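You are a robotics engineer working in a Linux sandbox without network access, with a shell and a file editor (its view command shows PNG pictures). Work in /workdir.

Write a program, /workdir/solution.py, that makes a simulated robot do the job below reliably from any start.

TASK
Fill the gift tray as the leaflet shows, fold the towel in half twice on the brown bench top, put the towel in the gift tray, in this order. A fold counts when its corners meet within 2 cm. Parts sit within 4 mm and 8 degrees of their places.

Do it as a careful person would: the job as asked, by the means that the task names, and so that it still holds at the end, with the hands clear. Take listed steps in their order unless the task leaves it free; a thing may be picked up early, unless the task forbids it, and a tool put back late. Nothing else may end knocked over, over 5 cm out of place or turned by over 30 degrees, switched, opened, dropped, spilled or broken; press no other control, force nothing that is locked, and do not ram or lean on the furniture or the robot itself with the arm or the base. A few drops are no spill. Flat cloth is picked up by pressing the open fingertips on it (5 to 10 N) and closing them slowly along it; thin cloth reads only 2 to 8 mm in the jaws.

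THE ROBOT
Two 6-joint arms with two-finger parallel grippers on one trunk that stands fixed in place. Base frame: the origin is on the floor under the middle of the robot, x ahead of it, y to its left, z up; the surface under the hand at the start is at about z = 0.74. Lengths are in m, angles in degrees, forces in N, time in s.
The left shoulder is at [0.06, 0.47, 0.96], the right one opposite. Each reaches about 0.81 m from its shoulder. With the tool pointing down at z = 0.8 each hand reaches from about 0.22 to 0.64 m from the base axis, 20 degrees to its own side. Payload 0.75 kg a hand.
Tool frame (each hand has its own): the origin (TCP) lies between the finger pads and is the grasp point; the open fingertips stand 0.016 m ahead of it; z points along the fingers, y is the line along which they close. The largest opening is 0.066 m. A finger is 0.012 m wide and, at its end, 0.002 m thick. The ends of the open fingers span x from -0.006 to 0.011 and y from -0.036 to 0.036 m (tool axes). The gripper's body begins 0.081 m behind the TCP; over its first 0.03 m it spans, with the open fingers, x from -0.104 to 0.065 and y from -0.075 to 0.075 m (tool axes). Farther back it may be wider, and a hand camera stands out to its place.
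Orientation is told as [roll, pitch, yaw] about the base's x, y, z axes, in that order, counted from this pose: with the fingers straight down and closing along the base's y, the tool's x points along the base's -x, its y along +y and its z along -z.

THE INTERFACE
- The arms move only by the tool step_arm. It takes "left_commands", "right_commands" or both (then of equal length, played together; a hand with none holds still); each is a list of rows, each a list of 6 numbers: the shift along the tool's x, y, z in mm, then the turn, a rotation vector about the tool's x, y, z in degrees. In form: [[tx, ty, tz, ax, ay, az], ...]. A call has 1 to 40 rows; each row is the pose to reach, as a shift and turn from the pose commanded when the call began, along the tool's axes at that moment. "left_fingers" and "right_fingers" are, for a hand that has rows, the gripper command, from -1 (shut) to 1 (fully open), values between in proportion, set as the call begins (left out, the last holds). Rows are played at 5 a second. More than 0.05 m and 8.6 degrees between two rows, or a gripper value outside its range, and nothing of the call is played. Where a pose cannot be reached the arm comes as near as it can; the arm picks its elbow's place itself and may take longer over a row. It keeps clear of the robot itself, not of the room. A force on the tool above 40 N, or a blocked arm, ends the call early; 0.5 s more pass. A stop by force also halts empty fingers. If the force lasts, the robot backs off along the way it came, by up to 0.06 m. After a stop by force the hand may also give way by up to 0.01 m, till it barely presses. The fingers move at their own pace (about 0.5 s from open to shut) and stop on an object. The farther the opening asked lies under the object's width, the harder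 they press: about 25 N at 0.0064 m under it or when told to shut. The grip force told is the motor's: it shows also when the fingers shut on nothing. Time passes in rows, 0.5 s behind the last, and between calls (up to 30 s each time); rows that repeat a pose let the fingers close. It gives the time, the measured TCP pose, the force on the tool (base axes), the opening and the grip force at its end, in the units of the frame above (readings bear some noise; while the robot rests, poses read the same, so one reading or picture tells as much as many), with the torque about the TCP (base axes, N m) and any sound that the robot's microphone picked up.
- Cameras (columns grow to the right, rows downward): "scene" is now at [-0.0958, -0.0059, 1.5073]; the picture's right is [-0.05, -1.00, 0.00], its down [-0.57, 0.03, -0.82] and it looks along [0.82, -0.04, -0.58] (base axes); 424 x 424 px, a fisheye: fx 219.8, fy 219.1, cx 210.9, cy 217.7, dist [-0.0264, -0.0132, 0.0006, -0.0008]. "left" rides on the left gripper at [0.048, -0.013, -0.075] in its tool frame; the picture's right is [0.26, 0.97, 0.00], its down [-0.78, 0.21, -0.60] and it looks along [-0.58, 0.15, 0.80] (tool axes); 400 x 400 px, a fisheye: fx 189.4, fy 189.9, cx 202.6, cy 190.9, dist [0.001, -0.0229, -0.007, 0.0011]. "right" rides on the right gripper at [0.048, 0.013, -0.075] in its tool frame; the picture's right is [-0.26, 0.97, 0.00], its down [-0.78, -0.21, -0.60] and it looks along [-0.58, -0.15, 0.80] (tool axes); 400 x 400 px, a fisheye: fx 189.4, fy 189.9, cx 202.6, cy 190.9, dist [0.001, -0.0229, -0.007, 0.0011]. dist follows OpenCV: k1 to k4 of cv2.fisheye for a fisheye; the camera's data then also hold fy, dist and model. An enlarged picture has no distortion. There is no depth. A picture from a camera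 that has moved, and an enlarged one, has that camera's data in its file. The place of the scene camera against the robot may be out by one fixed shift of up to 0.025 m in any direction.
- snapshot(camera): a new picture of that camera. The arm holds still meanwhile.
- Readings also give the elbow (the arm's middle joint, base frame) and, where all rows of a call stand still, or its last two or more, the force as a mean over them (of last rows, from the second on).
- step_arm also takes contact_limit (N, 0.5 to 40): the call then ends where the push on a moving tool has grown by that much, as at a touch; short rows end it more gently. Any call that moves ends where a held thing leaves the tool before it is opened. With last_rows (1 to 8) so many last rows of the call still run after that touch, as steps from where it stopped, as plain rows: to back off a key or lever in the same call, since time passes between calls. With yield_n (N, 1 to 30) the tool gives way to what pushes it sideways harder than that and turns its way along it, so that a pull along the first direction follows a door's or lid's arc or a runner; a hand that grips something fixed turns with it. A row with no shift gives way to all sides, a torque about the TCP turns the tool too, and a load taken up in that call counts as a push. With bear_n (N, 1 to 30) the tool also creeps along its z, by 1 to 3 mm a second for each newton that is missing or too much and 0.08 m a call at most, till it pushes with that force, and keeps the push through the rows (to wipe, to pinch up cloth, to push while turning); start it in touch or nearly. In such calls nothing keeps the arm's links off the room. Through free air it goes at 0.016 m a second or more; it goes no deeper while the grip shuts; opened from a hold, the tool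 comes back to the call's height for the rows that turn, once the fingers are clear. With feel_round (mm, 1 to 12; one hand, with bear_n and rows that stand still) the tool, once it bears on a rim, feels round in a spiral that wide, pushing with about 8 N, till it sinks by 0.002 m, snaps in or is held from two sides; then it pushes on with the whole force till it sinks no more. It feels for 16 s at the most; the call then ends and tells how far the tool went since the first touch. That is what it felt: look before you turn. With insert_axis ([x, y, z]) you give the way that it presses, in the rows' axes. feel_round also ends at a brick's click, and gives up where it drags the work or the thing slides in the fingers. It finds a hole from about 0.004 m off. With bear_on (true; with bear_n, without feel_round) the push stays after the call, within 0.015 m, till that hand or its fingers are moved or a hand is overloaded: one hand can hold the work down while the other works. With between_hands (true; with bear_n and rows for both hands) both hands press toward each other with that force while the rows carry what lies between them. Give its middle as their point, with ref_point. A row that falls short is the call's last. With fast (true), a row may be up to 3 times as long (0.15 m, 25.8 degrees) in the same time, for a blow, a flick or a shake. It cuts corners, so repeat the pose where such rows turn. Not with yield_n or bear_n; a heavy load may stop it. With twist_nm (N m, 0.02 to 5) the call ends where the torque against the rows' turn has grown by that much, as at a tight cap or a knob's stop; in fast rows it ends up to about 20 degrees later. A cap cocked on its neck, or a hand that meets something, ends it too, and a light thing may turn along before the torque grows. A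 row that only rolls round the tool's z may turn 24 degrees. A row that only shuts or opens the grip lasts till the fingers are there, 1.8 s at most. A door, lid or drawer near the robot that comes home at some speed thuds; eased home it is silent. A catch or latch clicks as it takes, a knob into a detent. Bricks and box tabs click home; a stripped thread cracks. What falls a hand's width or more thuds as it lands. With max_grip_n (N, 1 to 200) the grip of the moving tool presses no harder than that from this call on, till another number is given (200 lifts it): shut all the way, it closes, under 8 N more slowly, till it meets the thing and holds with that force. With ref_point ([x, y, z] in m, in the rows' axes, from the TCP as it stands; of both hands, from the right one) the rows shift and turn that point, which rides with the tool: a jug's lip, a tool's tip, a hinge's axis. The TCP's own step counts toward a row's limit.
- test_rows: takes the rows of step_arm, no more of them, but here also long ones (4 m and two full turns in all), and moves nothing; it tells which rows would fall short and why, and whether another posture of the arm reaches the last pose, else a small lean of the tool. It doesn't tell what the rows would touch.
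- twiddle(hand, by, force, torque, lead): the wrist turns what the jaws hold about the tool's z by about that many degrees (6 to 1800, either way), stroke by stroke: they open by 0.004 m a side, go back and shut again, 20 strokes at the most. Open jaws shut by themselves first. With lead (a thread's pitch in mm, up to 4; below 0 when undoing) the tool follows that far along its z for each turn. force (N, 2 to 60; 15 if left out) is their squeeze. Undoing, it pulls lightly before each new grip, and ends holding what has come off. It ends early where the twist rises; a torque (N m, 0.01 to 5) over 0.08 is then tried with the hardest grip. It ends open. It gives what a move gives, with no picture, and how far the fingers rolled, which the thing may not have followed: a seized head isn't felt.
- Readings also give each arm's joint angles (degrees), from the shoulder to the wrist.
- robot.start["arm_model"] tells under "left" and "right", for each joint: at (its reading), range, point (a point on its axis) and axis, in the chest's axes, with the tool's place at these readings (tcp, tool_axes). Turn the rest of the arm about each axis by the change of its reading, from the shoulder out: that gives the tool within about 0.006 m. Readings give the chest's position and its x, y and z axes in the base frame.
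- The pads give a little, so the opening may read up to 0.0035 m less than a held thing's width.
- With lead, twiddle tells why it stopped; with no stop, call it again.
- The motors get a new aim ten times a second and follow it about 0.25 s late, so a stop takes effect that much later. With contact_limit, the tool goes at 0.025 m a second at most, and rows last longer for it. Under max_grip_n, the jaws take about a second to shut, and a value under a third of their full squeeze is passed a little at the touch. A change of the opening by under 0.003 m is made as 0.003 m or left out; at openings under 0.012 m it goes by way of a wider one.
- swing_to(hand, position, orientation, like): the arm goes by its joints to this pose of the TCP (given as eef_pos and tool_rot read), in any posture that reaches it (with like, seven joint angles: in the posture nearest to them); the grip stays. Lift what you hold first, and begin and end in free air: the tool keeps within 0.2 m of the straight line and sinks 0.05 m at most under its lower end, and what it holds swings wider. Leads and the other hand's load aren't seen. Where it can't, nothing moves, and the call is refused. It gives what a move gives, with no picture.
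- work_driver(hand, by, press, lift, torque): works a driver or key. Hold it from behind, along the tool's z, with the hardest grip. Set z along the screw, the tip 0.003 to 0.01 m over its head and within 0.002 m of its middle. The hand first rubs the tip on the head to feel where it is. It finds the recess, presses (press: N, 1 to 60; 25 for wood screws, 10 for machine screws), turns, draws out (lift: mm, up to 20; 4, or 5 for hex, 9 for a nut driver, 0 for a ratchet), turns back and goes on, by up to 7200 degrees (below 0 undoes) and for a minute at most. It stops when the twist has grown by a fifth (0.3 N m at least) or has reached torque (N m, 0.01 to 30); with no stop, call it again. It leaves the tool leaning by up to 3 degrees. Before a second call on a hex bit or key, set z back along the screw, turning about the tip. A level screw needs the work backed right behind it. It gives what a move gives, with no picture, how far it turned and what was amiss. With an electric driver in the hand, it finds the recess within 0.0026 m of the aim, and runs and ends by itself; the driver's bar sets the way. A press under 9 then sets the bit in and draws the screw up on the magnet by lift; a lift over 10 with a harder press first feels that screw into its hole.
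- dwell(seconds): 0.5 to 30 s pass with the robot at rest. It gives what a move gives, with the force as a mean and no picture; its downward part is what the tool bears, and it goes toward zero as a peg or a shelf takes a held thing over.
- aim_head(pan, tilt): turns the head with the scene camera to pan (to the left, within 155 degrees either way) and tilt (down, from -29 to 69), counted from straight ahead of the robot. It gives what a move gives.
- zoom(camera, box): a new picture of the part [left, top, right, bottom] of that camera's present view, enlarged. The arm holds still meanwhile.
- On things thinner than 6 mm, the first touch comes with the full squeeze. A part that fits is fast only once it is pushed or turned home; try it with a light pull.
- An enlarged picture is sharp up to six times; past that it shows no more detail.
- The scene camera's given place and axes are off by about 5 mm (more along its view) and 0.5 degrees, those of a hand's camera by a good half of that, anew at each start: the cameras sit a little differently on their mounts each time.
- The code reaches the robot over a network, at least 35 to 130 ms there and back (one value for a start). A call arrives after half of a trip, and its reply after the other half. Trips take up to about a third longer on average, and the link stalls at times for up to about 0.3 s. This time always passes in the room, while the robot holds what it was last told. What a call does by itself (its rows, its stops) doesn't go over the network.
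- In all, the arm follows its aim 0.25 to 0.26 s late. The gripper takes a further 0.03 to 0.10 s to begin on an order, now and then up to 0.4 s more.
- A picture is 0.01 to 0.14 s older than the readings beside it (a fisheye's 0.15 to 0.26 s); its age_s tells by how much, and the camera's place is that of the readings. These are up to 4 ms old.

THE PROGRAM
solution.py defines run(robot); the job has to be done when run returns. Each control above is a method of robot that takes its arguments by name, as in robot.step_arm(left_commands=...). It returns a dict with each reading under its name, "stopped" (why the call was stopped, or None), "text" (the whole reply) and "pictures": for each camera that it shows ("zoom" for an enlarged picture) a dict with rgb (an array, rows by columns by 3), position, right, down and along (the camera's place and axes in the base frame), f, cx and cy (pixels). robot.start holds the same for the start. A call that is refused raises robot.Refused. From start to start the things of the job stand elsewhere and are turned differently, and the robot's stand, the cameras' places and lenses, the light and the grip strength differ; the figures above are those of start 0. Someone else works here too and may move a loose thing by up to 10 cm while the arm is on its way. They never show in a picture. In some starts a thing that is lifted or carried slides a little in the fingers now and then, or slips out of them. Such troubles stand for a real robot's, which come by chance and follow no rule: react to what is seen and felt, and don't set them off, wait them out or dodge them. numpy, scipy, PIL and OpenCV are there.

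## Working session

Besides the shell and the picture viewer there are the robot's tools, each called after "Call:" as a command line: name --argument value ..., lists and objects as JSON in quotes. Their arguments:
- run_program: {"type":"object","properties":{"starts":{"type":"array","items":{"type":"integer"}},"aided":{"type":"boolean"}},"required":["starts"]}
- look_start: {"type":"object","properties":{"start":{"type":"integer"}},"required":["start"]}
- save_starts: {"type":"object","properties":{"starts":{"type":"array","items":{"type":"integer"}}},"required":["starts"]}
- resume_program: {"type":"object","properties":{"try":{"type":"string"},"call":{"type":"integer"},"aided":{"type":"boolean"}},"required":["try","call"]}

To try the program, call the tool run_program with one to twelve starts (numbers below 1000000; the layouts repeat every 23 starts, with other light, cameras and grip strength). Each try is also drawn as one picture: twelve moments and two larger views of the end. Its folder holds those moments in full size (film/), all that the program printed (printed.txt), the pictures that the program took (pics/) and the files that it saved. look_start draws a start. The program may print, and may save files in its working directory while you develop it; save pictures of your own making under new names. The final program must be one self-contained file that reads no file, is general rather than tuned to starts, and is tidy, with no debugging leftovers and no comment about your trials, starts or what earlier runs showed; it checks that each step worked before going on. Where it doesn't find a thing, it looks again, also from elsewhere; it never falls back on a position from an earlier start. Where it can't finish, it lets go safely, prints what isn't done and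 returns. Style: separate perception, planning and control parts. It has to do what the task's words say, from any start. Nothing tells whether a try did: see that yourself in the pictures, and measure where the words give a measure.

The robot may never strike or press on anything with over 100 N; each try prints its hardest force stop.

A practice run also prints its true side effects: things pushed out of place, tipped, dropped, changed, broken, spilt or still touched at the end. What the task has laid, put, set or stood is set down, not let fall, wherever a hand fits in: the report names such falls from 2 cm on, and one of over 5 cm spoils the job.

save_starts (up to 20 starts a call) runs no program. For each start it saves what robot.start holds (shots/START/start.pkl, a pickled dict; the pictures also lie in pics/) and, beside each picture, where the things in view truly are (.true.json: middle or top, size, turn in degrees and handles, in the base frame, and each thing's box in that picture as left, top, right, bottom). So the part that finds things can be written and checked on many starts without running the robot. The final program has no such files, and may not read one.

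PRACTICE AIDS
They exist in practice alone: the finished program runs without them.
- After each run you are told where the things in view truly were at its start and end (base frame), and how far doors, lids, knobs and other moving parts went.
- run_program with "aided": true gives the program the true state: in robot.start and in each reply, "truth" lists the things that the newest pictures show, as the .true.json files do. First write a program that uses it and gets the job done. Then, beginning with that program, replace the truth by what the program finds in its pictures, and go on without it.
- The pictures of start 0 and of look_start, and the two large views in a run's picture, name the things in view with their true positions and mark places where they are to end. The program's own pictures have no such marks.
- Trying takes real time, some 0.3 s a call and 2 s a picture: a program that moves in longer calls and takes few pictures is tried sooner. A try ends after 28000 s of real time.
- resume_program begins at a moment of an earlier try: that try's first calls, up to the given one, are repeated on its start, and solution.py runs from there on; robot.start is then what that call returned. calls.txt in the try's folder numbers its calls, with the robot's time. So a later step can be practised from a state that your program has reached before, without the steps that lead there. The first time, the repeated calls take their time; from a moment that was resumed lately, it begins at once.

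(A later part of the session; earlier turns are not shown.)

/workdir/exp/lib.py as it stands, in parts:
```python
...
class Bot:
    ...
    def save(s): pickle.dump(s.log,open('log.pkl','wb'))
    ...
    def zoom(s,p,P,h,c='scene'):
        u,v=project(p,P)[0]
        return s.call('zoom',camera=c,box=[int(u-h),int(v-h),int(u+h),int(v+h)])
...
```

Call:
run_program --starts '[176,177,187,188,189,190,191,192,193,194]' --aided true

```text
start 176: the program ran to its end; ended at 1005 s after 467 calls; force stops 0; side effects: none; picture: runs/107_start176/film.png
truly, at the start (base frame, m): gift tray middle [0.436, -0.301, 0.76], turned -88.0 degrees; hair mask jar middle [0.316, -0.009, 0.765], turned -15.0 degrees; shampoo bar box middle [0.448, 0.063, 0.775], turned 68.0 degrees; hair oil bottle middle [0.275, 0.089, 0.785], turned 10.0 degrees; hair tie box middle [0.338, -0.131, 0.78], turned 54.0 degrees; hair mist bottle middle [0.47, -0.079, 0.789], turned -114.0 degrees; conditioner bottle middle [0.549, -0.01, 0.799], turned 73.0 degrees; towel middle [0.413, 0.318, 0.758], its own corners [[0.296, 0.406, 0.743], [0.415, 0.339, 0.743], [0.577, 0.243, 0.743], [0.338, 0.171, 0.743]], 35% lying open; brown bench top top [0.555, 0.07, 0.74], turned -90.0 degrees; gift tray top [0.437, -0.334, 0.744], turned -88.0 degrees
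truly, at the end (base frame, m): gift tray middle [0.435, -0.302, 0.76], turned -88.0 degrees; hair mask jar middle [0.309, -0.218, 0.769], turned -13.0 degrees; shampoo bar box middle [0.365, -0.217, 0.779], turned 92.0 degrees; hair oil bottle middle [0.413, -0.214, 0.789], turned -63.0 degrees; hair tie box middle [0.461, -0.212, 0.784], turned 92.0 degrees; hair mist bottle middle [0.505, -0.21, 0.793], turned -137.0 degrees; conditioner bottle middle [0.559, -0.208, 0.803], turned 30.0 degrees; towel middle [0.458, -0.328, 0.756], its own corners [[0.562, -0.26, 0.779], [0.56, -0.249, 0.747], [0.55, -0.245, 0.75], [0.561, -0.252, 0.767]], 28% lying open; brown bench top top [0.555, 0.07, 0.74], turned -90.0 degrees; gift tray top [0.436, -0.335, 0.744], turned -88.0 degrees; sun fluid box middle [0.485, -0.77, 0.789], turned -75.0 degrees; wide lock lid middle [0.4, -0.845, 0.757], turned -99.0 degrees; tall security case middle [0.505, -0.86, 0.783], turned -78.0 degrees
Setback: a layer of the towel slipped from the fingers.
Setback: a layer of the towel slipped from the fingers.
The gift tray is filled, with the folded towel in it.

start 177: the program ran to its end; ended at 770 s after 394 calls; force stops 0; side effects: none; picture: runs/107_start177/film.png
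truly, at the start (base frame, m): gift tray middle [0.48, -0.325, 0.76], turned -73.0 degrees; hair mask jar middle [0.41, 0.019, 0.765], turned -107.0 degrees; shampoo bar box middle [0.578, -0.01, 0.775], turned -3.0 degrees; hair oil bottle middle [0.384, -0.063, 0.785], turned 105.0 degrees; hair tie box middle [0.329, -0.043, 0.78], turned 116.0 degrees; hair mist bottle middle [0.617, -0.078, 0.789], turned -120.0 degrees; conditioner bottle middle [0.457, -0.075, 0.799], turned 110.0 degrees; towel middle [0.479, 0.275, 0.758], its own corners [[0.35, 0.345, 0.743], [0.478, 0.296, 0.743], [0.623, 0.212, 0.743], [0.414, 0.121, 0.743]], 36% lying open; brown bench top top [0.605, 0.02, 0.74], turned -90.0 degrees; gift tray top [0.49, -0.356, 0.744], turned -73.0 degrees
truly, at the end (base frame, m): gift tray middle [0.478, -0.326, 0.76], turned -73.0 degrees; hair mask jar middle [0.335, -0.277, 0.769], turned -165.0 degrees; shampoo bar box middle [0.39, -0.26, 0.779], turned 107.0 degrees; hair oil bottle middle [0.436, -0.246, 0.789], turned 107.0 degrees; hair tie box middle [0.481, -0.233, 0.784], turned 106.0 degrees; hair mist bottle middle [0.524, -0.219, 0.793], turned -149.0 degrees; conditioner bottle middle [0.575, -0.204, 0.803], turned 98.0 degrees; towel middle [0.486, -0.367, 0.756], its own corners [[0.41, -0.459, 0.79], [0.407, -0.461, 0.747], [0.404, -0.472, 0.747], [0.406, -0.471, 0.76]], 28% lying open; brown bench top top [0.605, 0.02, 0.74], turned -90.0 degrees; gift tray top [0.488, -0.357, 0.744], turned -73.0 degrees; sun fluid box middle [0.535, -0.82, 0.789], turned -75.0 degrees; wide lock lid middle [0.45, -0.895, 0.757], turned -99.0 degrees
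The gift tray is filled, with the folded towel in it.

start 187: the program ran to its end; ended at 891 s after 453 calls; force stops 0; side effects: none; picture: runs/107_start187/film.png
truly, at the start (base frame, m): gift tray middle [0.514, -0.3, 0.76], turned 5.0 degrees; hair mask jar middle [0.325, -0.06, 0.765], turned 24.0 degrees; shampoo bar box middle [0.459, 0.03, 0.775], turned 87.0 degrees; hair oil bottle middle [0.49, -0.068, 0.785], turned 140.0 degrees; hair tie box middle [0.415, -0.057, 0.78], turned -67.0 degrees; hair mist bottle middle [0.596, -0.05, 0.789], turned -71.0 degrees; conditioner bottle middle [0.604, 0.024, 0.799], turned 5.0 degrees; towel middle [0.453, 0.331, 0.757], its own corners [[0.343, 0.429, 0.743], [0.461, 0.357, 0.743], [0.618, 0.245, 0.743], [0.375, 0.184, 0.743]], 37% lying open; brown bench top top [0.655, 0.07, 0.74], turned -90.0 degrees; gift tray top [0.547, -0.298, 0.744], turned 5.0 degrees
truly, at the end (base frame, m): gift tray middle [0.512, -0.301, 0.76], turned 4.0 degrees; hair mask jar middle [0.434, -0.43, 0.769], turned 28.0 degrees; shampoo bar box middle [0.429, -0.373, 0.779], turned -176.0 degrees; hair oil bottle middle [0.426, -0.326, 0.789], turned 174.0 degrees; hair tie box middle [0.422, -0.279, 0.784], turned -176.0 degrees; hair mist bottle middle [0.419, -0.234, 0.793], turned -23.0 degrees; conditioner bottle middle [0.415, -0.182, 0.803], turned -65.0 degrees; towel middle [0.497, 0.051, 0.753], its own corners [[0.494, -0.067, 0.767], [0.516, -0.054, 0.743], [0.516, -0.068, 0.743], [0.507, -0.069, 0.751]], 26% lying open; brown bench top top [0.655, 0.07, 0.74], turned -90.0 degrees; gift tray top [0.545, -0.299, 0.744], turned 4.0 degrees; sun fluid box middle [0.585, -0.77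, 0.789], turned -75.0 degrees; wide lock lid middle [0.5, -0.845, 0.757], turned -99.0 degrees
Setback: a layer of the towel slipped from the fingers.
Setback: a layer of the towel slipped from the fingers.
Setback: the towel does not lie neatly folded.
Setback: the towel does not lie neatly folded.
Setback: the towel does not lie neatly folded.
Setback: the towel does not lie neatly folded.
Setback: the towel does not lie neatly folded.
Setback: the towel does not lie neatly folded.
Setback: the towel does not lie neatly folded.
Giving up: the towel does not lie neatly folded.
Not done: put the towel in the gift tray.

start 188: the program ran to its end; ended at 986 s after 483 calls; force stops 0; side effects: none; picture: runs/107_start188/film.png
truly, at the start (base frame, m): gift tray middle [0.478, -0.363, 0.76], turned -142.0 degrees; hair mask jar middle [0.312, -0.037, 0.765], turned 173.0 degrees; shampoo bar box middle [0.582, -0.044, 0.775], turned -75.0 degrees; hair oil bottle middle [0.498, 0.0, 0.785], turned -76.0 degrees; hair tie box middle [0.437, 0.035, 0.78], turned 178.0 degrees; hair mist bottle middle [0.56, -0.122, 0.789], turned -100.0 degrees; conditioner bottle middle [0.487, -0.079, 0.799], turned -165.0 degrees; towel middle [0.41, 0.303, 0.757], its own corners [[0.314, 0.411, 0.743], [0.417, 0.326, 0.743], [0.562, 0.206, 0.743], [0.317, 0.168, 0.743]], 37% lying open; brown bench top top [0.605, 0.02, 0.74], turned -90.0 degrees; gift tray top [0.452, -0.384, 0.744], turned -142.0 degrees
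truly, at the end (base frame, m): gift tray middle [0.477, -0.363, 0.76], turned -142.0 degrees; hair mask jar middle [0.471, -0.213, 0.769], turned -178.0 degrees; shampoo bar box middle [0.506, -0.256, 0.779], turned 38.0 degrees; hair oil bottle middle [0.536, -0.296, 0.789], turned -110.0 degrees; hair tie box middle [0.565, -0.332, 0.784], turned -143.0 degrees; hair mist bottle middle [0.593, -0.368, 0.793], turned 177.0 degrees; conditioner bottle middle [0.625, -0.408, 0.803], turned 131.0 degrees; towel middle [0.48, 0.111, 0.752], its own corners [[0.356, 0.112, 0.743], [0.492, -0.022, 0.743], [0.495, -0.027, 0.748], [0.502, -0.029, 0.767]], 32% lying open; brown bench top top [0.605, 0.02, 0.74], turned -90.0 degrees; gift tray top [0.451, -0.384, 0.744], turned -142.0 degrees; sun fluid box middle [0.535, -0.82, 0.789], turned -75.0 degrees; wide lock lid middle [0.45, -0.895, 0.757], turned -99.0 degrees
Setback: the hair mask jar is not where it was.
Setback: a layer of the towel slipped from the fingers.
Setback: the right hand did not get hold of the towel.
Setback: the towel does not lie neatly folded.
Setback: the towel does not lie neatly folded.
Setback: the towel does not lie neatly folded.
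Setback: the towel does not lie neatly folded.
Setback: the towel does not lie neatly folded.
Setback: the towel does not lie neatly folded.
Setback: the towel does not lie neatly folded.
Giving up: the towel does not lie neatly folded.
Not done: put the towel in the gift tray.

start 189: the program ran to its end; ended at 1011 s after 488 calls; force stops 0; side effects: none; picture: runs/107_start189/film.png
truly, at the start (base frame, m): gift tray middle [0.513, -0.36, 0.76], turned -97.0 degrees; hair mask jar middle [0.302, -0.076, 0.765], turned 32.0 degrees; shampoo bar box middle [0.615, -0.071, 0.775], turned 171.0 degrees; hair oil bottle middle [0.308, 0.063, 0.785], turned -99.0 degrees; hair tie box middle [0.566, -0.183, 0.78], turned 177.0 degrees; hair mist bottle middle [0.558, -0.02, 0.789], turned -61.0 degrees; conditioner bottle middle [0.439, -0.046, 0.799], turned -15.0 degrees; towel middle [0.461, 0.293, 0.759], its own corners [[0.336, 0.363, 0.743], [0.461, 0.31, 0.743], [0.623, 0.232, 0.743], [0.39, 0.14, 0.743]], 35% lying open; brown bench top top [0.605, 0.02, 0.74], turned -90.0 degrees; gift tray top [0.509, -0.392, 0.744], turned -97.0 degrees
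truly, at the end (base frame, m): gift tray middle [0.513, -0.36, 0.76], turned -97.0 degrees; hair mask jar middle [0.403, -0.257, 0.769], turned 24.0 degrees; shampoo bar box middle [0.458, -0.264, 0.779], turned 83.0 degrees; hair oil bottle middle [0.507, -0.27, 0.789], turned -165.0 degrees; hair tie box middle [0.554, -0.277, 0.784], turned -98.0 degrees; hair mist bottle middle [0.599, -0.282, 0.793], turned -143.0 degrees; conditioner bottle middle [0.651, -0.288, 0.803], turned -52.0 degrees; towel middle [0.522, -0.389, 0.756], its own corners [[0.63, -0.333, 0.778], [0.643, -0.333, 0.747], [0.641, -0.324, 0.747], [0.631, -0.323, 0.755]], 28% lying open; brown bench top top [0.605, 0.02, 0.74], turned -90.0 degrees; gift tray top [0.509, -0.393, 0.744], turned -97.0 degrees; sun fluid box middle [0.535, -0.82, 0.789], turned -75.0 degrees; wide lock lid middle [0.45, -0.895, 0.757], turned -99.0 degrees
Setback: a layer of the towel slipped from the fingers.
Setback: a layer of the towel slipped from the fingers.
The gift tray is filled, with the folded towel in it.

start 190: the program ran to its end; ended at 889 s after 424 calls; force stops 0; side effects: none; picture: runs/107_start190/film.png
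truly, at the start (base frame, m): gift tray middle [0.453, -0.351, 0.76], turned 79.0 degrees; hair mask jar middle [0.401, 0.001, 0.765], turned 70.0 degrees; shampoo bar box middle [0.292, -0.13, 0.775], turned -47.0 degrees; hair oil bottle middle [0.462, -0.153, 0.785], turned -167.0 degrees; hair tie box middle [0.515, -0.036, 0.78], turned -120.0 degrees; hair mist bottle middle [0.6, -0.008, 0.789], turned -84.0 degrees; conditioner bottle middle [0.616, -0.088, 0.799], turned 164.0 degrees; towel middle [0.375, 0.266, 0.759], its own corners [[0.261, 0.33, 0.767], [0.369, 0.286, 0.743], [0.527, 0.227, 0.743], [0.339, 0.105, 0.743]], 34% lying open; brown bench top top [0.605, 0.02, 0.74], turned -90.0 degrees; gift tray top [0.46, -0.319, 0.744], turned 79.0 degrees
truly, at the end (base frame, m): gift tray middle [0.453, -0.351, 0.76], turned 79.0 degrees; hair mask jar middle [0.555, -0.461, 0.769], turned 29.0 degrees; shampoo bar box middle [0.499, -0.45, 0.779], turned -101.0 degrees; hair oil bottle middle [0.452, -0.44, 0.789], turned 137.0 degrees; hair tie box middle [0.406, -0.432, 0.784], turned -102.0 degrees; hair mist bottle middle [0.362, -0.422, 0.793], turned 175.0 degrees; conditioner bottle middle [0.311, -0.412, 0.803], turned 60.0 degrees; towel middle [0.459, -0.317, 0.756], its own corners [[0.582, -0.281, 0.769], [0.575, -0.262, 0.747], [0.573, -0.256, 0.751], [0.583, -0.265, 0.76]], 27% lying open; brown bench top top [0.605, 0.02, 0.74], turned -90.0 degrees; gift tray top [0.459, -0.319, 0.744], turned 79.0 degrees; sun fluid box middle [0.535, -0.82, 0.789], turned -75.0 degrees; wide lock lid middle [0.45, -0.895, 0.757], turned -99.0 degrees
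Setback: a layer of the towel slipped from the fingers.
Setback: a layer of the towel slipped from the fingers.
The gift tray is filled, with the folded towel in it.

start 191: the program ran to its end; ended at 916 s after 447 calls; force stops 0; side effects: none; picture: runs/107_start191/film.png
truly, at the start (base frame, m): gift tray middle [0.492, -0.36, 0.76], turned 92.0 degrees; hair mask jar middle [0.285, -0.173, 0.765], turned 172.0 degrees; shampoo bar box middle [0.525, -0.011, 0.775], turned -5.0 degrees; hair oil bottle middle [0.431, 0.009, 0.785], turned -104.0 degrees; hair tie box middle [0.511, -0.147, 0.78], turned -41.0 degrees; hair mist bottle middle [0.614, -0.088, 0.789], turned -109.0 degrees; conditioner bottle middle [0.623, -0.163, 0.799], turned 27.0 degrees; towel middle [0.433, 0.261, 0.757], its own corners [[0.295, 0.322, 0.743], [0.431, 0.282, 0.743], [0.603, 0.21, 0.743], [0.375, 0.106, 0.743]], 36% lying open; brown bench top top [0.605, 0.02, 0.74], turned -90.0 degrees; gift tray top [0.49, -0.327, 0.744], turned 92.0 degrees
truly, at the end (base frame, m): gift tray middle [0.488, -0.36, 0.76], turned 92.0 degrees; hair mask jar middle [0.613, -0.445, 0.769], turned 158.0 degrees; shampoo bar box middle [0.556, -0.447, 0.779], turned 92.0 degrees; hair oil bottle middle [0.508, -0.447, 0.789], turned -151.0 degrees; hair tie box middle [0.462, -0.448, 0.784], turned -88.0 degrees; hair mist bottle middle [0.416, -0.45, 0.793], turned 174.0 degrees; conditioner bottle middle [0.364, -0.452, 0.803], turned -60.0 degrees; towel middle [0.495, -0.324, 0.757], its own corners [[0.592, -0.254, 0.763], [0.604, -0.246, 0.749], [0.602, -0.257, 0.753], [0.591, -0.242, 0.752]], 26% lying open; brown bench top top [0.605, 0.02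, 0.74], turned -90.0 degrees; gift tray top [0.487, -0.327, 0.744], turned 92.0 degrees; sun fluid box middle [0.535, -0.82, 0.789], turned -75.0 degrees; wide lock lid middle [0.45, -0.895, 0.757], turned -99.0 degrees
Setback: a layer of the towel slipped from the fingers.
Setback: a layer of the towel slipped from the fingers.
The gift tray is filled, with the folded towel in it.

start 192: the program ran to its end; ended at 862 s after 433 calls; force stops 0; side effects: none; picture: runs/107_start192/film.png
truly, at the start (base frame, m): gift tray middle [0.475, -0.491, 0.76], turned -64.0 degrees; hair mask jar middle [0.444, -0.115, 0.765], turned -96.0 degrees; shampoo bar box middle [0.404, -0.274, 0.775], turned 165.0 degrees; hair oil bottle middle [0.275, -0.068, 0.785], turned 37.0 degrees; hair tie box middle [0.333, -0.139, 0.78], turned 71.0 degrees; hair mist bottle middle [0.523, -0.187, 0.789], turned -119.0 degrees; conditioner bottle middle [0.594, -0.158, 0.799], turned -87.0 degrees; towel middle [0.477, 0.162, 0.757], its own corners [[0.38, 0.271, 0.743], [0.486, 0.183, 0.743], [0.594, 0.053, 0.743], [0.385, 0.018, 0.743]], 37% lying open; brown bench top top [0.605, -0.08, 0.74], turned -90.0 degrees; gift tray top [0.489, -0.52, 0.744], turned -64.0 degrees
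truly, at the end (base frame, m): gift tray middle [0.474, -0.49, 0.76], turned -65.0 degrees; hair mask jar middle [0.326, -0.463, 0.769], turned -160.0 degrees; shampoo bar box middle [0.376, -0.439, 0.779], turned 115.0 degrees; hair oil bottle middle [0.42, -0.419, 0.789], turned 2.0 degrees; hair tie box middle [0.462, -0.398, 0.784], turned -65.0 degrees; hair mist bottle middle [0.503, -0.379, 0.793], turned -139.0 degrees; conditioner bottle middle [0.55, -0.356, 0.803], turned -107.0 degrees; towel middle [0.483, -0.535, 0.756], its own corners [[0.409, -0.637, 0.761], [0.409, -0.639, 0.746], [0.427, -0.644, 0.772], [0.417, -0.649, 0.759]], 28% lying open; brown bench top top [0.605, -0.08, 0.74], turned -90.0 degrees; gift tray top [0.489, -0.52, 0.744], turned -65.0 degrees
Setback: a layer of the towel slipped from the fingers.
Setback: a layer of the towel slipped from the fingers.
The gift tray is filled, with the folded towel in it.

start 193: the program ran to its end; ended at 935 s after 450 calls; force stops 0; side effects: none; picture: runs/107_start193/film.png
truly, at the start (base frame, m): gift tray middle [0.452, -0.403, 0.76], turned -96.0 degrees; hair mask jar middle [0.475, -0.152, 0.765], turned -27.0 degrees; shampoo bar box middle [0.639, -0.148, 0.775], turned -19.0 degrees; hair oil bottle middle [0.375, -0.085, 0.785], turned -126.0 degrees; hair tie box middle [0.277, -0.152, 0.78], turned -11.0 degrees; hair mist bottle middle [0.529, -0.218, 0.789], turned -63.0 degrees; conditioner bottle middle [0.615, -0.063, 0.799], turned 174.0 degrees; towel middle [0.361, 0.162, 0.758], its own corners [[0.245, 0.245, 0.743], [0.364, 0.182, 0.743], [0.526, 0.079, 0.743], [0.287, 0.011, 0.743]], 36% lying open; brown bench top top [0.605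, -0.08, 0.74], turned -90.0 degrees; gift tray top [0.449, -0.436, 0.744], turned -96.0 degrees; gift set leaflet middle [0.835, -0.369, 0.873], turned -82.0 degrees
truly, at the end (base frame, m): gift tray middle [0.45, -0.404, 0.76], turned -95.0 degrees; hair mask jar middle [0.337, -0.305, 0.769], turned -63.0 degrees; shampoo bar box middle [0.392, -0.31, 0.779], turned -95.0 degrees; hair oil bottle middle [0.441, -0.314, 0.789], turned -176.0 degrees; hair tie box middle [0.488, -0.319, 0.784], turned 84.0 degrees; hair mist bottle middle [0.532, -0.324, 0.793], turned -84.0 degrees; conditioner bottle middle [0.585, -0.329, 0.803], turned -162.0 degrees; towel middle [0.443, -0.445, 0.756], its own corners [[0.334, -0.504, 0.777], [0.327, -0.504, 0.748], [0.335, -0.512, 0.748], [0.334, -0.512, 0.756]], 27% lying open; brown bench top top [0.605, -0.08, 0.74], turned -90.0 degrees; gift tray top [0.447, -0.437, 0.744], turned -95.0 degrees
Setback: a layer of the towel slipped from the fingers.
Setback: a layer of the towel slipped from the fingers.
The gift tray is filled, with the folded towel in it.

start 194: the program ran to its end; ended at 1011 s after 473 calls; force stops 0; side effects: none; picture: runs/107_start194/film.png
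truly, at the start (base frame, m): gift tray middle [0.477, -0.346, 0.76], turned -5.0 degrees; hair mask jar middle [0.304, -0.05, 0.765], turned -170.0 degrees; shampoo bar box middle [0.471, 0.057, 0.775], turned 73.0 degrees; hair oil bottle middle [0.421, -0.09, 0.785], turned -14.0 degrees; hair tie box middle [0.526, -0.119, 0.78], turned -69.0 degrees; hair mist bottle middle [0.498, -0.022, 0.789], turned -75.0 degrees; conditioner bottle middle [0.603, -0.1, 0.799], turned 2.0 degrees; towel middle [0.377, 0.276, 0.758], its own corners [[0.275, 0.381, 0.743], [0.384, 0.295, 0.743], [0.523, 0.168, 0.743], [0.274, 0.146, 0.743]], 37% lying open; brown bench top top [0.605, 0.02, 0.74], turned -90.0 degrees; gift tray top [0.51, -0.348, 0.744], turned -5.0 degrees
truly, at the end (base frame, m): gift tray middle [0.476, -0.346, 0.76], turned -5.0 degrees; hair mask jar middle [0.379, -0.461, 0.769], turned 170.0 degrees; shampoo bar box middle [0.384, -0.405, 0.779], turned -5.0 degrees; hair oil bottle middle [0.387, -0.357, 0.789], turned 12.0 degrees; hair tie box middle [0.392, -0.31, 0.784], turned -6.0 degrees; hair mist bottle middle [0.394, -0.265, 0.793], turned -51.0 degrees; conditioner bottle middle [0.398, -0.214, 0.803], turned 45.0 degrees; towel middle [0.513, -0.36, 0.755], its own corners [[0.574, -0.468, 0.772], [0.58, -0.475, 0.747], [0.585, -0.467, 0.748], [0.585, -0.468, 0.755]], 28% lying open; brown bench top top [0.605, 0.02, 0.74], turned -90.0 degrees; gift tray top [0.509, -0.349, 0.744], turned -5.0 degrees; sun fluid box middle [0.535, -0.82, 0.789], turned -75.0 degrees; wide lock lid middle [0.45, -0.895, 0.757], turned -99.0 degrees
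Setback: a layer of the towel slipped from the fingers.
Setback: a layer of the towel slipped from the fingers.
The gift tray is filled, with the folded towel in it.
```

```bash
cd /workdir; for s in 176 177 187 188 189 190 191 192 193 194; do echo == $s; grep "STAT \(square\|packet\|lifted\|end\|odd\)\|pinched\|Setback.*towel\|SHAPE [12]" runs/107_start$s/notes.txt | awk '/STAT square/{f=1} f' | sed -e 's/\[[0-9]* [0-9]*s\] *//' -e 's/tips \[\] //' -e 's/array//g' -e 's/SHAPE \(.\).*), (\(\[[^]]*\]\)).*/   sides \2/' | uniq | cut -c1-170 | awk '/pinched/{printf "%s %s; ", $2, $3; next} /Setback/{print "SB"; next} {print}' | sed -e 's/\[0.0[0-9]*, 0.0[0-9]*\] gaps/g/' | head -20; done
```

```text
== 176
STAT square 17 c2 [353, -115, 3] c1 [0, 256, 3] c3 [0, -8, 4] c4 [8, 240, 14] g [18, 8, 256, 248, 264, 240]
   sides [273.5, 238.8, 264.4, 250.1]
STAT square 65 c2 [506, -44, 3] c1 [4, 257, 3] c3 [-1, -10, 3] c4 [10, 240, 13] g [18, 10, 257, 250, 267, 240]
right 0.005; left 0.0049; SB
   sides [274.8, 243.9, 258.3, 243.4]
STAT square 64 c2 [492, -27, 3] c1 [1, 256, 3] c3 [-1, -9, 5] c4 [2, 243, 21] g [13, 9, 256, 253, 266, 243]
   sides [275.8, 244.2, 256.7, 245.4]
STAT square 65 c2 [502, -41, 3] c1 [2, 256, 3] c3 [-1, -9, 5] c4 [3, 243, 20] g [13, 9, 256, 253, 266, 243]
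right 0.007; left 0.0068;    sides [132.4, 245.6, 127.9, 248. ]
STAT packet 76 c2 [527, -41, 3] c1 [-2, 4, 26] c3 [-1, -10, 5] c4 [-5, -3, 17] g [8, 10, 4, 9, 14, 6]
right 0.0104; SB
   sides [139.7, 240.5, 131. , 243.3]
STAT packet 82 c2 [555, -73, 3] c1 [-7, 20, 27] c3 [1, -11, 3] c4 [-4, 14, 16] g [7, 11, 21, 25, 32, 14]
right 0.013; STAT lifted 82 c2 [523, 8, 131] c1 [-25, 1, 180] c3 [7, -13, 134] c4 [-15, 0, 146] tips [[4, 0, 132]] g [10, 15, 25, 26, 36, 15]
   sides [129.3, 255.6, 156.9, 255.1]
STAT end -178 c2 [560, -249, 7] c1 [-2, 11, 39] c3 [10, -4, 10] c4 [-1, 3, 27] g [8, 11, 11, 13, 19, 3]
== 177
STAT square 12 c2 [343, -72, 3] c1 [-2, 255, 3] c3 [0, -7, 6] c4 [-5, 240, 8] g [15, 7, 255, 247, 262, 240]
   sides [268.8, 238.5, 261.5, 244.8]
STAT square 64 c2 [503, -57, 3] c1 [-2, 254, 3] c3 [-1, -8, 5] c4 [-5, 239, 8] g [15, 8, 254, 247, 262, 239]
right 0.0064; left 0.0046;    sides [148.4, 247.9, 131.3, 245.2]
STAT packet 70 c2 [510, -48, 3] c1 [4, 7, 28] c3 [-1, -9, 6] c4 [5, -9, 23] g [16, 9, 8, 6, 16, 10]
right 0.0107; STAT lifted 70 c2 [498, 31, 135] c1 [-10, -17, 178] c3 [6, -7, 135] c4 [-11, -22, 165] tips [[1, -4, 138]] g [5, 9, 20, 23, 19, 25]
   sides [148.8, 253.9, 126.5, 253. ]
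STAT end 17 c2 [407, -461, 7] c1 [3, 1, 50] c3 [-6, -10, 7] c4 [-4, -9, 20] g [13, 11, 4, 2, 14, 10]
== 187
STAT square 15 c2 [372, -100, 3] c1 [3, 255, 3] c3 [-1, -8, 5] c4 [5, 240, 11] g [15, 8, 255, 248, 263, 240]
   sides [274.4, 237.4, 261.9, 251.4]
STAT square 57 c2 [519, -52, 3] c1 [3, 256, 3] c3 [-1, -9, 4] c4 [3, 240, 10] g [17, 9, 256, 249, 265, 240]
right 0.0079; left 0.005; SB
   sides [274. , 242.7, 258.6, 247.1]
STAT square 53 c2 [494, -37, 3] c1 [0, 255, 3] c3 [0, -8, 6] c4 [-2, 242, 21] g [13, 8, 255, 250, 263, 242]
right 0.0076; left 0.0043;    sides [139.6, 247.5, 131.7, 247.7]
STAT packet 57 c2 [486, -43, 3] c1 [-1, 4, 27] c3 [0, -8, 7] c4 [-3, -8, 16] g [13, 8, 4, 4, 13, 9]
right 0.0112; SB
   sides [141.8, 223.2, 138.9, 250.6]
STAT odd 54 c2 [516, -54, 3] c1 [-23, 10, 27] c3 [-11, -8, 3] c4 [-17, -2, 11] g [13, 14, 26, 9, 22, 17]
SB
   sides [141.8, 223.3, 138.9, 250.5]
STAT odd 54 c2 [516, -54, 3] c1 [-23, 10, 27] c3 [-11, -8, 3] c4 [-17, -2, 11] g [13, 14, 26, 9, 22, 17]
SB
   sides [141.6, 223.1, 139. , 250.7]
STAT odd 54 c2 [516, -54, 3] c1 [-23, 10, 27] c3 [-11, -8, 3] c4 [-17, -2, 11] g [13, 14, 26, 9, 22, 17]
SB
   sides [141.6, 223.3, 139. , 250.6]
STAT odd 54 c2 [516, -54, 3] c1 [-23, 10, 27] c3 [-11, -8, 3] c4 [-17, -2, 11] g [13, 14, 26, 9, 22, 17]
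== 188
STAT square 10 c2 [341, -69, 3] c1 [-1, 254, 3] c3 [-3, -10, 10] c4 [-6, 243, 6] g [12, 10, 254, 252, 264, 243]
   sides [271. , 238.7, 263. , 249.2]
STAT square 64 c2 [498, -38, 3] c1 [0, 254, 3] c3 [-2, -10, 10] c4 [-6, 243, 6] g [13, 10, 254, 253, 264, 243]
right 0.0074; left 0.0058; SB
   sides [258. , 245.2, 252.2, 246.3]
STAT square 61 c2 [469, -21, 3] c1 [17, 179, 3] c3 [-3, -7, 8] c4 [-4, 243, 3] g [67, 8, 180, 250, 187, 243]
   sides [262.7, 244.8, 247.2, 248.8]
STAT square 64 c2 [497, -31, 3] c1 [14, 185, 3] c3 [-3, -7, 8] c4 [-5, 248, 3] g [66, 8, 186, 255, 193, 248]
right 0.0067; SB
   sides [259. , 244.1, 253.2, 249.5]
STAT square 64 c2 [492, -31, 3] c1 [19, 179, 3] c3 [-4, -6, 8] c4 [-3, 245, 3] g [70, 7, 180, 251, 186, 245]
right 0.0061; left 0.0058;    sides [174.5, 251.8, 255.8, 260.4]
STAT odd 66 c2 [492, -22, 3] c1 [67, 179, 3] c3 [-3, -5, 8] c4 [-2, -12, 27] g [203, 6, 191, 7, 197, 12]
SB
   sides [174.3, 251.8, 257.5, 261.1]
STAT odd 66 c2 [492, -22, 3] c1 [67, 179, 3] c3 [-3, -5, 8] c4 [-2, -12, 27] g [203, 6, 191, 7, 197, 12]
SB
   sides [181. , 251.7, 208.1, 244.6]
STAT odd 66 c2 [492, -22, 3] c1 [67, 179, 3] c3 [-3, -5, 8] c4 [-2, -12, 27] g [203, 6, 191, 7, 197, 12]
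SB
== 189
STAT square 16 c2 [357, -106, 3] c1 [3, 257, 3] c3 [-2, -9, 5] c4 [1, 242, 18] g [15, 9, 257, 251, 266, 242]
   sides [274.6, 237. , 264.1, 251.4]
STAT square 65 c2 [521, -80, 3] c1 [2, 256, 3] c3 [-2, -10, 4] c4 [-1, 241, 19] g [16, 10, 256, 251, 266, 241]
right 0.008; left 0.0062; SB
   sides [270.8, 241.7, 258.8, 245.5]
STAT square 62 c2 [499, -68, 3] c1 [-2, 253, 3] c3 [-4, -4, 8] c4 [-7, 247, 22] g [8, 5, 253, 251, 257, 247]
right 0.0076; left 0.005;    sides [139.7, 248.1, 133.6, 244.6]
STAT packet 72 c2 [513, -67, 3] c1 [-3, 5, 32] c3 [-3, -5, 8] c4 [-7, -15, 12] g [21, 6, 6, 11, 10, 16]
right 0.0106; SB
   sides [146.9, 239.9, 133.8, 238.9]
STAT packet 78 c2 [539, -108, 3] c1 [7, 9, 29] c3 [2, -10, 6] c4 [10, -11, 13] g [20, 10, 11, 8, 19, 15]
right 0.0124; STAT lifted 78 c2 [520, -26, 135] c1 [-6, -14, 179] c3 [3, -10, 137] c4 [-10, -28, 154] tips [[0, 2, 137]] g [15, 10, 15, 23, 10, 30]
   sides [129.9, 249. , 145.1, 260.5]
STAT end 173 c2 [643, -333, 7] c1 [13, 2, 38] c3 [3, -9, 7] c4 [13, -8, 15] g [10, 9, 13, 10, 14, 16]
== 190
STAT square 12 c2 [352, -80, 3] c1 [-1, 256, 3] c3 [0, -8, 4] c4 [-5, 238, 8] g [18, 8, 256, 247, 264, 238]
   sides [270.7, 238.9, 261.6, 243.5]
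STAT square 65 c2 [523, -78, 3] c1 [3, 254, 3] c3 [0, -10, 4] c4 [-2, 237, 8] g [18, 10, 254, 247, 264, 237]
right 0.0069; left 0.005; SB
   sides [270.2, 241.9, 257.9, 247.8]
STAT square 62 c2 [494, -64, 3] c1 [0, 251, 6] c3 [-2, -8, 6] c4 [-6, 245, 8] g [8, 8, 251, 253, 258, 245]
right 0.0076; left 0.0073;    sides [141.2, 252. , 134.6, 241.4]
STAT packet 70 c2 [508, -68, 3] c1 [-6, 12, 23] c3 [-2, -7, 7] c4 [-7, -6, 20] g [17, 7, 13, 6, 19, 9]
right 0.0106; SB
   sides [132.7, 251.5, 144. , 238.6]
STAT packet 77 c2 [536, -106, 3] c1 [-8, 24, 24] c3 [1, -1, 8] c4 [-10, 9, 16] g [15, 1, 25, 15, 26, 14]
right 0.0096; STAT lifted 77 c2 [512, -36, 129] c1 [-5, 1, 179] c3 [-3, -8, 143] c4 [-2, 4, 157] tips [[5, 14, 140]] g [4, 9, 5, 12, 9, 4]
   sides [131.9, 259. , 135.2, 264.8]
STAT end 169 c2 [575, -262, 7] c1 [-11, 17, 29] c3 [3, -5, 11] c4 [-8, 1, 20] g [16, 6, 20, 13, 27, 9]
== 191
STAT square 12 c2 [339, -71, 3] c1 [5, 254, 3] c3 [5, -10, 12] c4 [2, 238, 7] g [16, 11, 254, 248, 264, 238]
   sides [271.8, 238.3, 259.1, 247. ]
STAT square 65 c2 [524, -78, 3] c1 [6, 254, 3] c3 [5, -10, 11] c4 [4, 239, 7] g [16, 11, 254, 249, 264, 239]
right 0.0078; left 0.0048; SB
   sides [269.9, 241.1, 255.8, 249.9]
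STAT square 63 c2 [504, -63, 3] c1 [5, 254, 5] c3 [2, -6, 14] c4 [-5, 246, 6] g [12, 6, 254, 252, 259, 246]
right 0.0074; left 0.0047;    sides [138.3, 248.9, 133.7, 244.2]
STAT packet 70 c2 [507, -58, 3] c1 [8, -4, 21] c3 [1, -6, 10] c4 [7, -18, 21] g [13, 6, 9, 13, 7, 19]
right 0.0099; SB
   sides [137.6, 238.9, 140.1, 239.3]
STAT packet 75 c2 [540, -96, 6] c1 [0, 15, 20] c3 [-5, 17, 8] c4 [-1, 2, 14] g [13, 18, 15, 16, 6, 2]
right 0.0128; STAT lifted 75 c2 [511, -19, 124] c1 [-6, -17, 176] c3 [3, 5, 143] c4 [2, -15, 151] tips [[6, 12, 139]] g [8, 6, 18, 20, 24, 15]
   sides [122.4, 239.5, 143.4, 271.7]
STAT end -178 c2 [604, -246, 9] c1 [12, 8, 23] c3 [2, 11, 13] c4 [13, -4, 12] g [12, 11, 14, 19, 10, 14]
== 192
STAT square 19 c2 [371, -110, 3] c1 [-1, 257, 3] c3 [7, -8, 12] c4 [2, 243, 9] g [14, 10, 257, 251, 265, 243]
   sides [275.4, 241.3, 266. , 247. ]
STAT square 65 c2 [525, -79, 3] c1 [-1, 258, 3] c3 [6, -8, 11] c4 [1, 242, 9] g [16, 10, 258, 251, 267, 242]
right 0.0057; left 0.0083; SB
   sides [271.9, 249. , 260. , 243.6]
STAT square 63 c2 [495, -75, 3] c1 [3, 255, 4] c3 [5, -5, 12] c4 [0, 246, 10] g [9, 7, 255, 252, 260, 246]
right 0.0047; left 0.0052;    sides [147.6, 249.2, 137.9, 247. ]
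STAT packet 72 c2 [521, -85, 3] c1 [-1, 10, 19] c3 [6, -4, 10] c4 [5, -8, 20] g [19, 7, 10, 4, 16, 9]
right 0.0133; SB
   sides [146. , 240.6, 138.7, 239.6]
STAT packet 80 c2 [545, -124, 3] c1 [-3, 18, 17] c3 [14, -14, 9] c4 [-1, -3, 9] g [21, 19, 18, 18, 36, 4]
right 0.0146; STAT lifted 80 c2 [519, -48, 125] c1 [-16, -9, 171] c3 [10, -21, 141] c4 [3, -4, 142] tips [[0, 8, 137]] g [19, 23, 18, 18, 28, 4]
   sides [159.3, 253.8, 140.6, 235.8]
STAT end 25 c2 [409, -639, 6] c1 [1, 2, 21] c3 [14, -12, 32] c4 [3, -12, 19] g [14, 19, 2, 11, 19, 13]
== 193
STAT square 13 c2 [352, -77, 3] c1 [3, 254, 3] c3 [1, -6, 6] c4 [4, 238, 9] g [17, 6, 254, 244, 261, 238]
   sides [270.5, 238.8, 261.7, 243.1]
STAT square 56 c2 [505, -108, 3] c1 [4, 254, 3] c3 [-2, -8, 5] c4 [4, 237, 9] g [17, 8, 254, 246, 262, 237]
right 0.0077; left 0.0042; SB
   sides [265.1, 240.5, 259.1, 244.9]
STAT square 52 c2 [472, -96, 3] c1 [-1, 251, 4] c3 [-1, -5, 7] c4 [-1, 249, 10] g [3, 5, 251, 253, 256, 249]
   sides [268.8, 243.4, 257.2, 243.5]
STAT square 57 c2 [507, -107, 3] c1 [1, 255, 4] c3 [-2, -5, 7] c4 [1, 250, 10] g [5, 5, 255, 255, 260, 250]
right 0.008; left 0.0046;    sides [133.7, 246.8, 145.7, 244.5]
STAT packet 63 c2 [520, -104, 3] c1 [1, 0, 25] c3 [-2, -3, 8] c4 [0, -11, 19] g [11, 4, 1, 8, 4, 11]
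right 0.0115; SB
   sides [142.9, 239.9, 144.5, 240.1]
STAT packet 66 c2 [527, -140, 3] c1 [7, 0, 26] c3 [13, -9, 8] c4 [7, -13, 14] g [13, 15, 7, 7, 10, 15]
right 0.0115; STAT lifted 66 c2 [520, -56, 140] c1 [-7, -11, 185] c3 [8, -12, 139] c4 [6, -15, 142] tips [[4, 1, 139]] g [14, 14, 13, 4, 16, 16]
   sides [144.9, 260.9, 138. , 245.9]
STAT end -5 c2 [327, -504, 8] c1 [7, 1, 37] c3 [9, -7, 8] c4 [8, -7, 16] g [8, 11, 7, 1, 8, 11]
== 194
STAT square 18 c2 [342, -111, 3] c1 [-3, 255, 3] c3 [1, -9, 8] c4 [-5, 243, 13] g [12, 9, 255, 251, 263, 243]
   sides [272.9, 235.5, 262.4, 247. ]
STAT square 65 c2 [506, -37, 3] c1 [-4, 256, 3] c3 [-1, -8, 8] c4 [-6, 243, 13] g [13, 8, 256, 251, 264, 243]
right 0.0066; left 0.0046; SB
   sides [272.1, 241.6, 259.5, 247.5]
STAT square 63 c2 [481, -31, 3] c1 [-1, 252, 9] c3 [0, -8, 8] c4 [-8, 246, 16] g [9, 8, 252, 254, 260, 246]
   sides [273.9, 243.9, 252. , 246.5]
STAT square 67 c2 [510, -33, 3] c1 [1, 254, 9] c3 [-1, -7, 8] c4 [-7, 248, 15] g [9, 7, 254, 255, 261, 248]
right 0.0044; left 0.0044;    sides [150.3, 248.5, 129.2, 243.6]
STAT packet 78 c2 [530, -30, 3] c1 [-4, 4, 20] c3 [-2, -7, 8] c4 [-8, -11, 13] g [16, 7, 6, 8, 11, 13]
right 0.0103; SB
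   sides [145. , 244.5, 136.6, 238.7]
STAT packet 84 c2 [566, -70, 3] c1 [0, 14, 23] c3 [4, -8, 7] c4 [-4, 1, 13] g [14, 9, 14, 11, 22, 4]
right 0.0128; STAT lifted 84 c2 [533, 6, 132] c1 [-22, -2, 180] c3 [3, -9, 135] c4 [-6, -2, 141] tips [[-4, 5, 136]] g [16, 9, 22, 11, 26, 6]
   sides [140. , 258.4, 139.3, 224.1]
STAT end 85 c2 [580, -475, 7] c1 [7, 7, 32] c3 [8, -4, 8] c4 [7, -4, 15] g [11, 9, 9, 1, 11, 9]
```

```bash
cd /workdir; python3 - <<'E'
from PIL import Image
import glob
ims=[]
for s in (177,176,189,193,192,194):
    f=sorted(glob.glob(f'runs/107_start{s}/pics/*zoom.png'))[-1]
    ims.append(Image.open(f).convert('RGB').resize((500,500),Image.BICUBIC))
W=Image.new('RGB',(1500,1000))
for i,im in enumerate(ims): W.paste(im,((i%3)*500,(i//3)*500))
W.save('view/a.png')
E
cat notes.txt | head -60
```

```text
[-1 0s] 33 step 40 92.5 q [ 54.  31.  86.   4.  62. -27.] dq [ 90.02  49.04 -21.3   -0.16 -27.16   6.52] lag [ 0.01  1.5   0.78  0.1  -0.01  0.  ] [1.9, 2.7, 5.1]
[-1 0s] 35 step 6 94.6 q [ 54.  33.  86.   4.  61. -29.] dq [-0.32  2.11  0.08  0.28 -1.1  -1.75] lag [-0.07  1.21  0.44 -0.01 -0.39 -0.22] [-7.0, -10.7, 1.8]
[-1 0s] 36 step 6 96.4 q [ 54.  35.  87.   4.  58. -29.] dq [-0.09  2.    0.33 -0.45 -2.91 -0.13] lag [-0.01  1.31  1.23  0.05 -0.52 -0.14] [1.5, 2.2, 4.9]
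[-1 0s] 37 step 6 98.3 q [ 54.  36.  88.   4.  56. -29.] dq [ 0.15  1.04  1.09  0.26 -2.18 -0.03] lag [ 0.12  1.54  0.9   0.18 -0.09  0.26] [2.5, 2.4, 4.5]
[-1 0s] 38 step 5 100.1 q [ 54.  36.  88.   4.  56. -29.] dq [-0.03  0.03  0.    0.11  0.02 -0.1 ] lag [ 0.15  1.51  0.9   0.07 -0.11  0.36] [1.6, 3.8, 6.9]
[-1 0s] 39 step 5 101.8 q [ 54.  33.  86.   4.  62. -29.] dq [-0.07 -3.62 -1.57 -0.02  6.09  0.22] lag [ 0.19 -0.4   0.19  0.16  0.09  0.06] [2.1, 1.4, -7.5]
[-1 0s] 41 step 18 106.2 q [ 10.  27.  87.   5.  66. -78.] dq [-43.57  -5.2    0.38   0.55   4.03 -49.09] lag [-0.02 -0.57  0.85 -0.79 -0.12  0.38] [17.9, 3.0, -4.2]
[-1 0s] 43 step 6 108.3 q [ 10.  29.  88.   5.  63. -78.] dq [-0.    1.31  1.47 -0.   -3.24 -0.42] lag [ 0.15  1.03  1.09 -1.28 -0.54  0.97] [2.2, 0.3, 5.4]
[-1 0s] 44 step 6 110.2 q [ 11.  30.  89.   4.  60. -77.] dq [ 0.09  1.55  1.1  -0.53 -2.47  0.86] lag [ 0.09  1.14  0.77 -1.24 -0.08  0.7 ] [4.3, 0.2, 4.1]
[-1 0s] 46 step 4 111.8 q [ 11.  31.  90.   4.  59. -77.] dq [ 0.    0.72  0.58 -0.03 -1.18 -0.07] lag [ 0.14  1.13  0.66 -1.05  0.01  0.34] [-0.8, -0.9, 4.0]
[-1 0s] 47 step 6 113.7 q [ 11.  33.  90.   4.  57. -78.] dq [ 0.09  1.84  0.64  0.   -2.45 -0.27] lag [ 0.07  1.21  0.81 -0.92 -0.15  0.37] [2.3, 0.4, 3.8]
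[-1 0s] 48 step 6 115.5 q [ 11.  34.  91.   4.  54. -78.] dq [ 0.02  1.56  0.53 -0.06 -2.26 -0.08] lag [-0.26  1.45  0.78 -0.89 -0.19  0.49] [6.5, 1.1, 9.6]
[-1 0s] 49 step 4 117.2 q [ 11.  34.  91.   4.  54. -78.] dq [-0.02  0.04  0.23  0.01 -0.27  0.05] lag [-0.24  1.41  0.55 -0.91  0.08  0.44] [2.0, 0.4, 3.4]
[-1 0s] 50 step 6 119.0 q [ 11.  30.  88.   4.  62. -77.] dq [-0.08 -4.23 -2.99 -0.08  8.18  0.42] lag [-0.03 -0.47  0.65 -0.74 -0.56  0.31] [-1.3, 0.7, -6.8]
[-1 0s] 53 step 20 125.4 q [50. 38. 77.  2. 55.  8.] dq [ 39.68   7.55 -11.22  -1.74  -7.52  85.32] lag [-0.18  1.3   1.52  0.32 -0.72 -0.62] [1.2, 2.0, 4.3]
[-1 0s] 55 step 6 127.5 q [50. 39. 78.  3. 53.  7.] dq [-0.54  1.53  0.99  0.69 -2.13 -1.21] lag [-0.23  1.39  1.    0.25 -0.14 -0.33] [1.6, 2.5, 3.9]
[-1 0s] 56 step 6 129.3 q [50. 41. 78.  3. 51.  7.] dq [-0.16  1.63  0.55 -0.38 -1.74  0.32] lag [-0.12  1.38  0.94  0.22 -0.34 -0.21] [-0.7, -1.4, 5.3]
[-1 0s] 57 step 5 131.0 q [50. 42. 78.  3. 49.  7.] dq [ 0.06  1.17 -0.09  0.41 -1.73 -0.09] lag [ 0.1   1.42  0.54  0.19 -0.13 -0.05] [-3.2, -4.4, 4.1]
[-1 0s] 58 step 5 132.8 q [50. 42. 78.  3. 49.  7.] dq [ 0.04  0.06 -0.11  0.01  0.06 -0.07] lag [ 0.06  1.37  0.65  0.17 -0.19  0.01] [-8.6, -9.8, 3.8]
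[-1 0s] 59 step 5 134.5 q [50. 39. 77.  3. 54.  7.] dq [ 0.14 -2.81 -1.22  0.06  5.03 -0.14] lag [-0.04 -0.67  0.4   0.34  0.06 -0.41] [0.8, 0.0, -8.5]
[-1 0s] 61 step 22 139.9 q [  7.  32.  80.  10.  58. -24.] dq [-42.36  -7.47   2.86   6.64   3.37 -31.08] lag [ 0.13  0.88  1.08 -0.96 -0.29  0.59] [2.4, 0.8, 4.3]
[-1 0s] 63 step 6 141.9 q [  8.  35.  80.   9.  56. -23.] dq [ 0.36  2.84 -0.02 -0.92 -1.24  1.29] lag [ 0.13  1.01  0.12 -1.09 -0.26  0.4 ] [-15.2, -2.1, -0.5]
[-1 0s] 64 step 6 143.8 q [  8.  36.  81.   9.  55. -23.] dq [ 0.01  1.05  0.87  0.05 -1.71 -0.54] lag [ 0.12  1.14  0.62 -1.2  -0.24  0.42] [1.0, 0.4, 4.3]
[-1 0s] 66 step 4 145.5 q [  8.  36.  81.   9.  54. -23.] dq [ 0.01  0.73  0.39  0.01 -0.93 -0.03] lag [ 0.16  1.09  0.77 -1.3  -0.38  0.83] [2.4, 0.5, 3.2]
[-1 0s] 67 step 2 146.6 q [  8.  37.  81.   9.  53. -23.] dq [-0.01  0.12  0.06 -0.2  -0.72  0.45] lag [ 0.22  1.25 -0.01 -1.17 -0.11  0.57] [-4.9, -1.0, 2.5]
[-1 0s] 68 step 6 148.6 q [  8.  38.  82.   9.  51. -24.] dq [ 0.17  1.86  0.44  0.47 -2.09 -0.6 ] lag [ 0.07  1.05  0.85 -1.15 -0.17  0.59] [-1.2, -0.3, 3.9]
[-1 0s] 69 step 6 150.5 q [  8.  40.  82.   9.  50. -24.] dq [-0.17  1.36  0.08 -0.1  -1.29 -0.37] lag [-0.07  1.4   1.21 -1.32 -1.03  0.74] [-5.5, -1.0, 9.2]
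[-1 0s] 70 step 4 152.1 q [  8.  40.  82.   9.  49. -24.] dq [-0.01  0.38  0.23  0.05 -0.63  0.09] lag [-0.07  1.02  0.98 -1.36 -0.4   0.66] [4.9, 0.2, 3.8]
[-1 0s] 71 step 6 154.0 q [  8.  36.  81.   8.  54. -23.] dq [ 0.31 -3.78 -1.02 -0.84  5.41  1.25] lag [ 0.   -0.4  -0.36 -0.82  0.27  0.32] [2.0, -1.0, -8.6]
```

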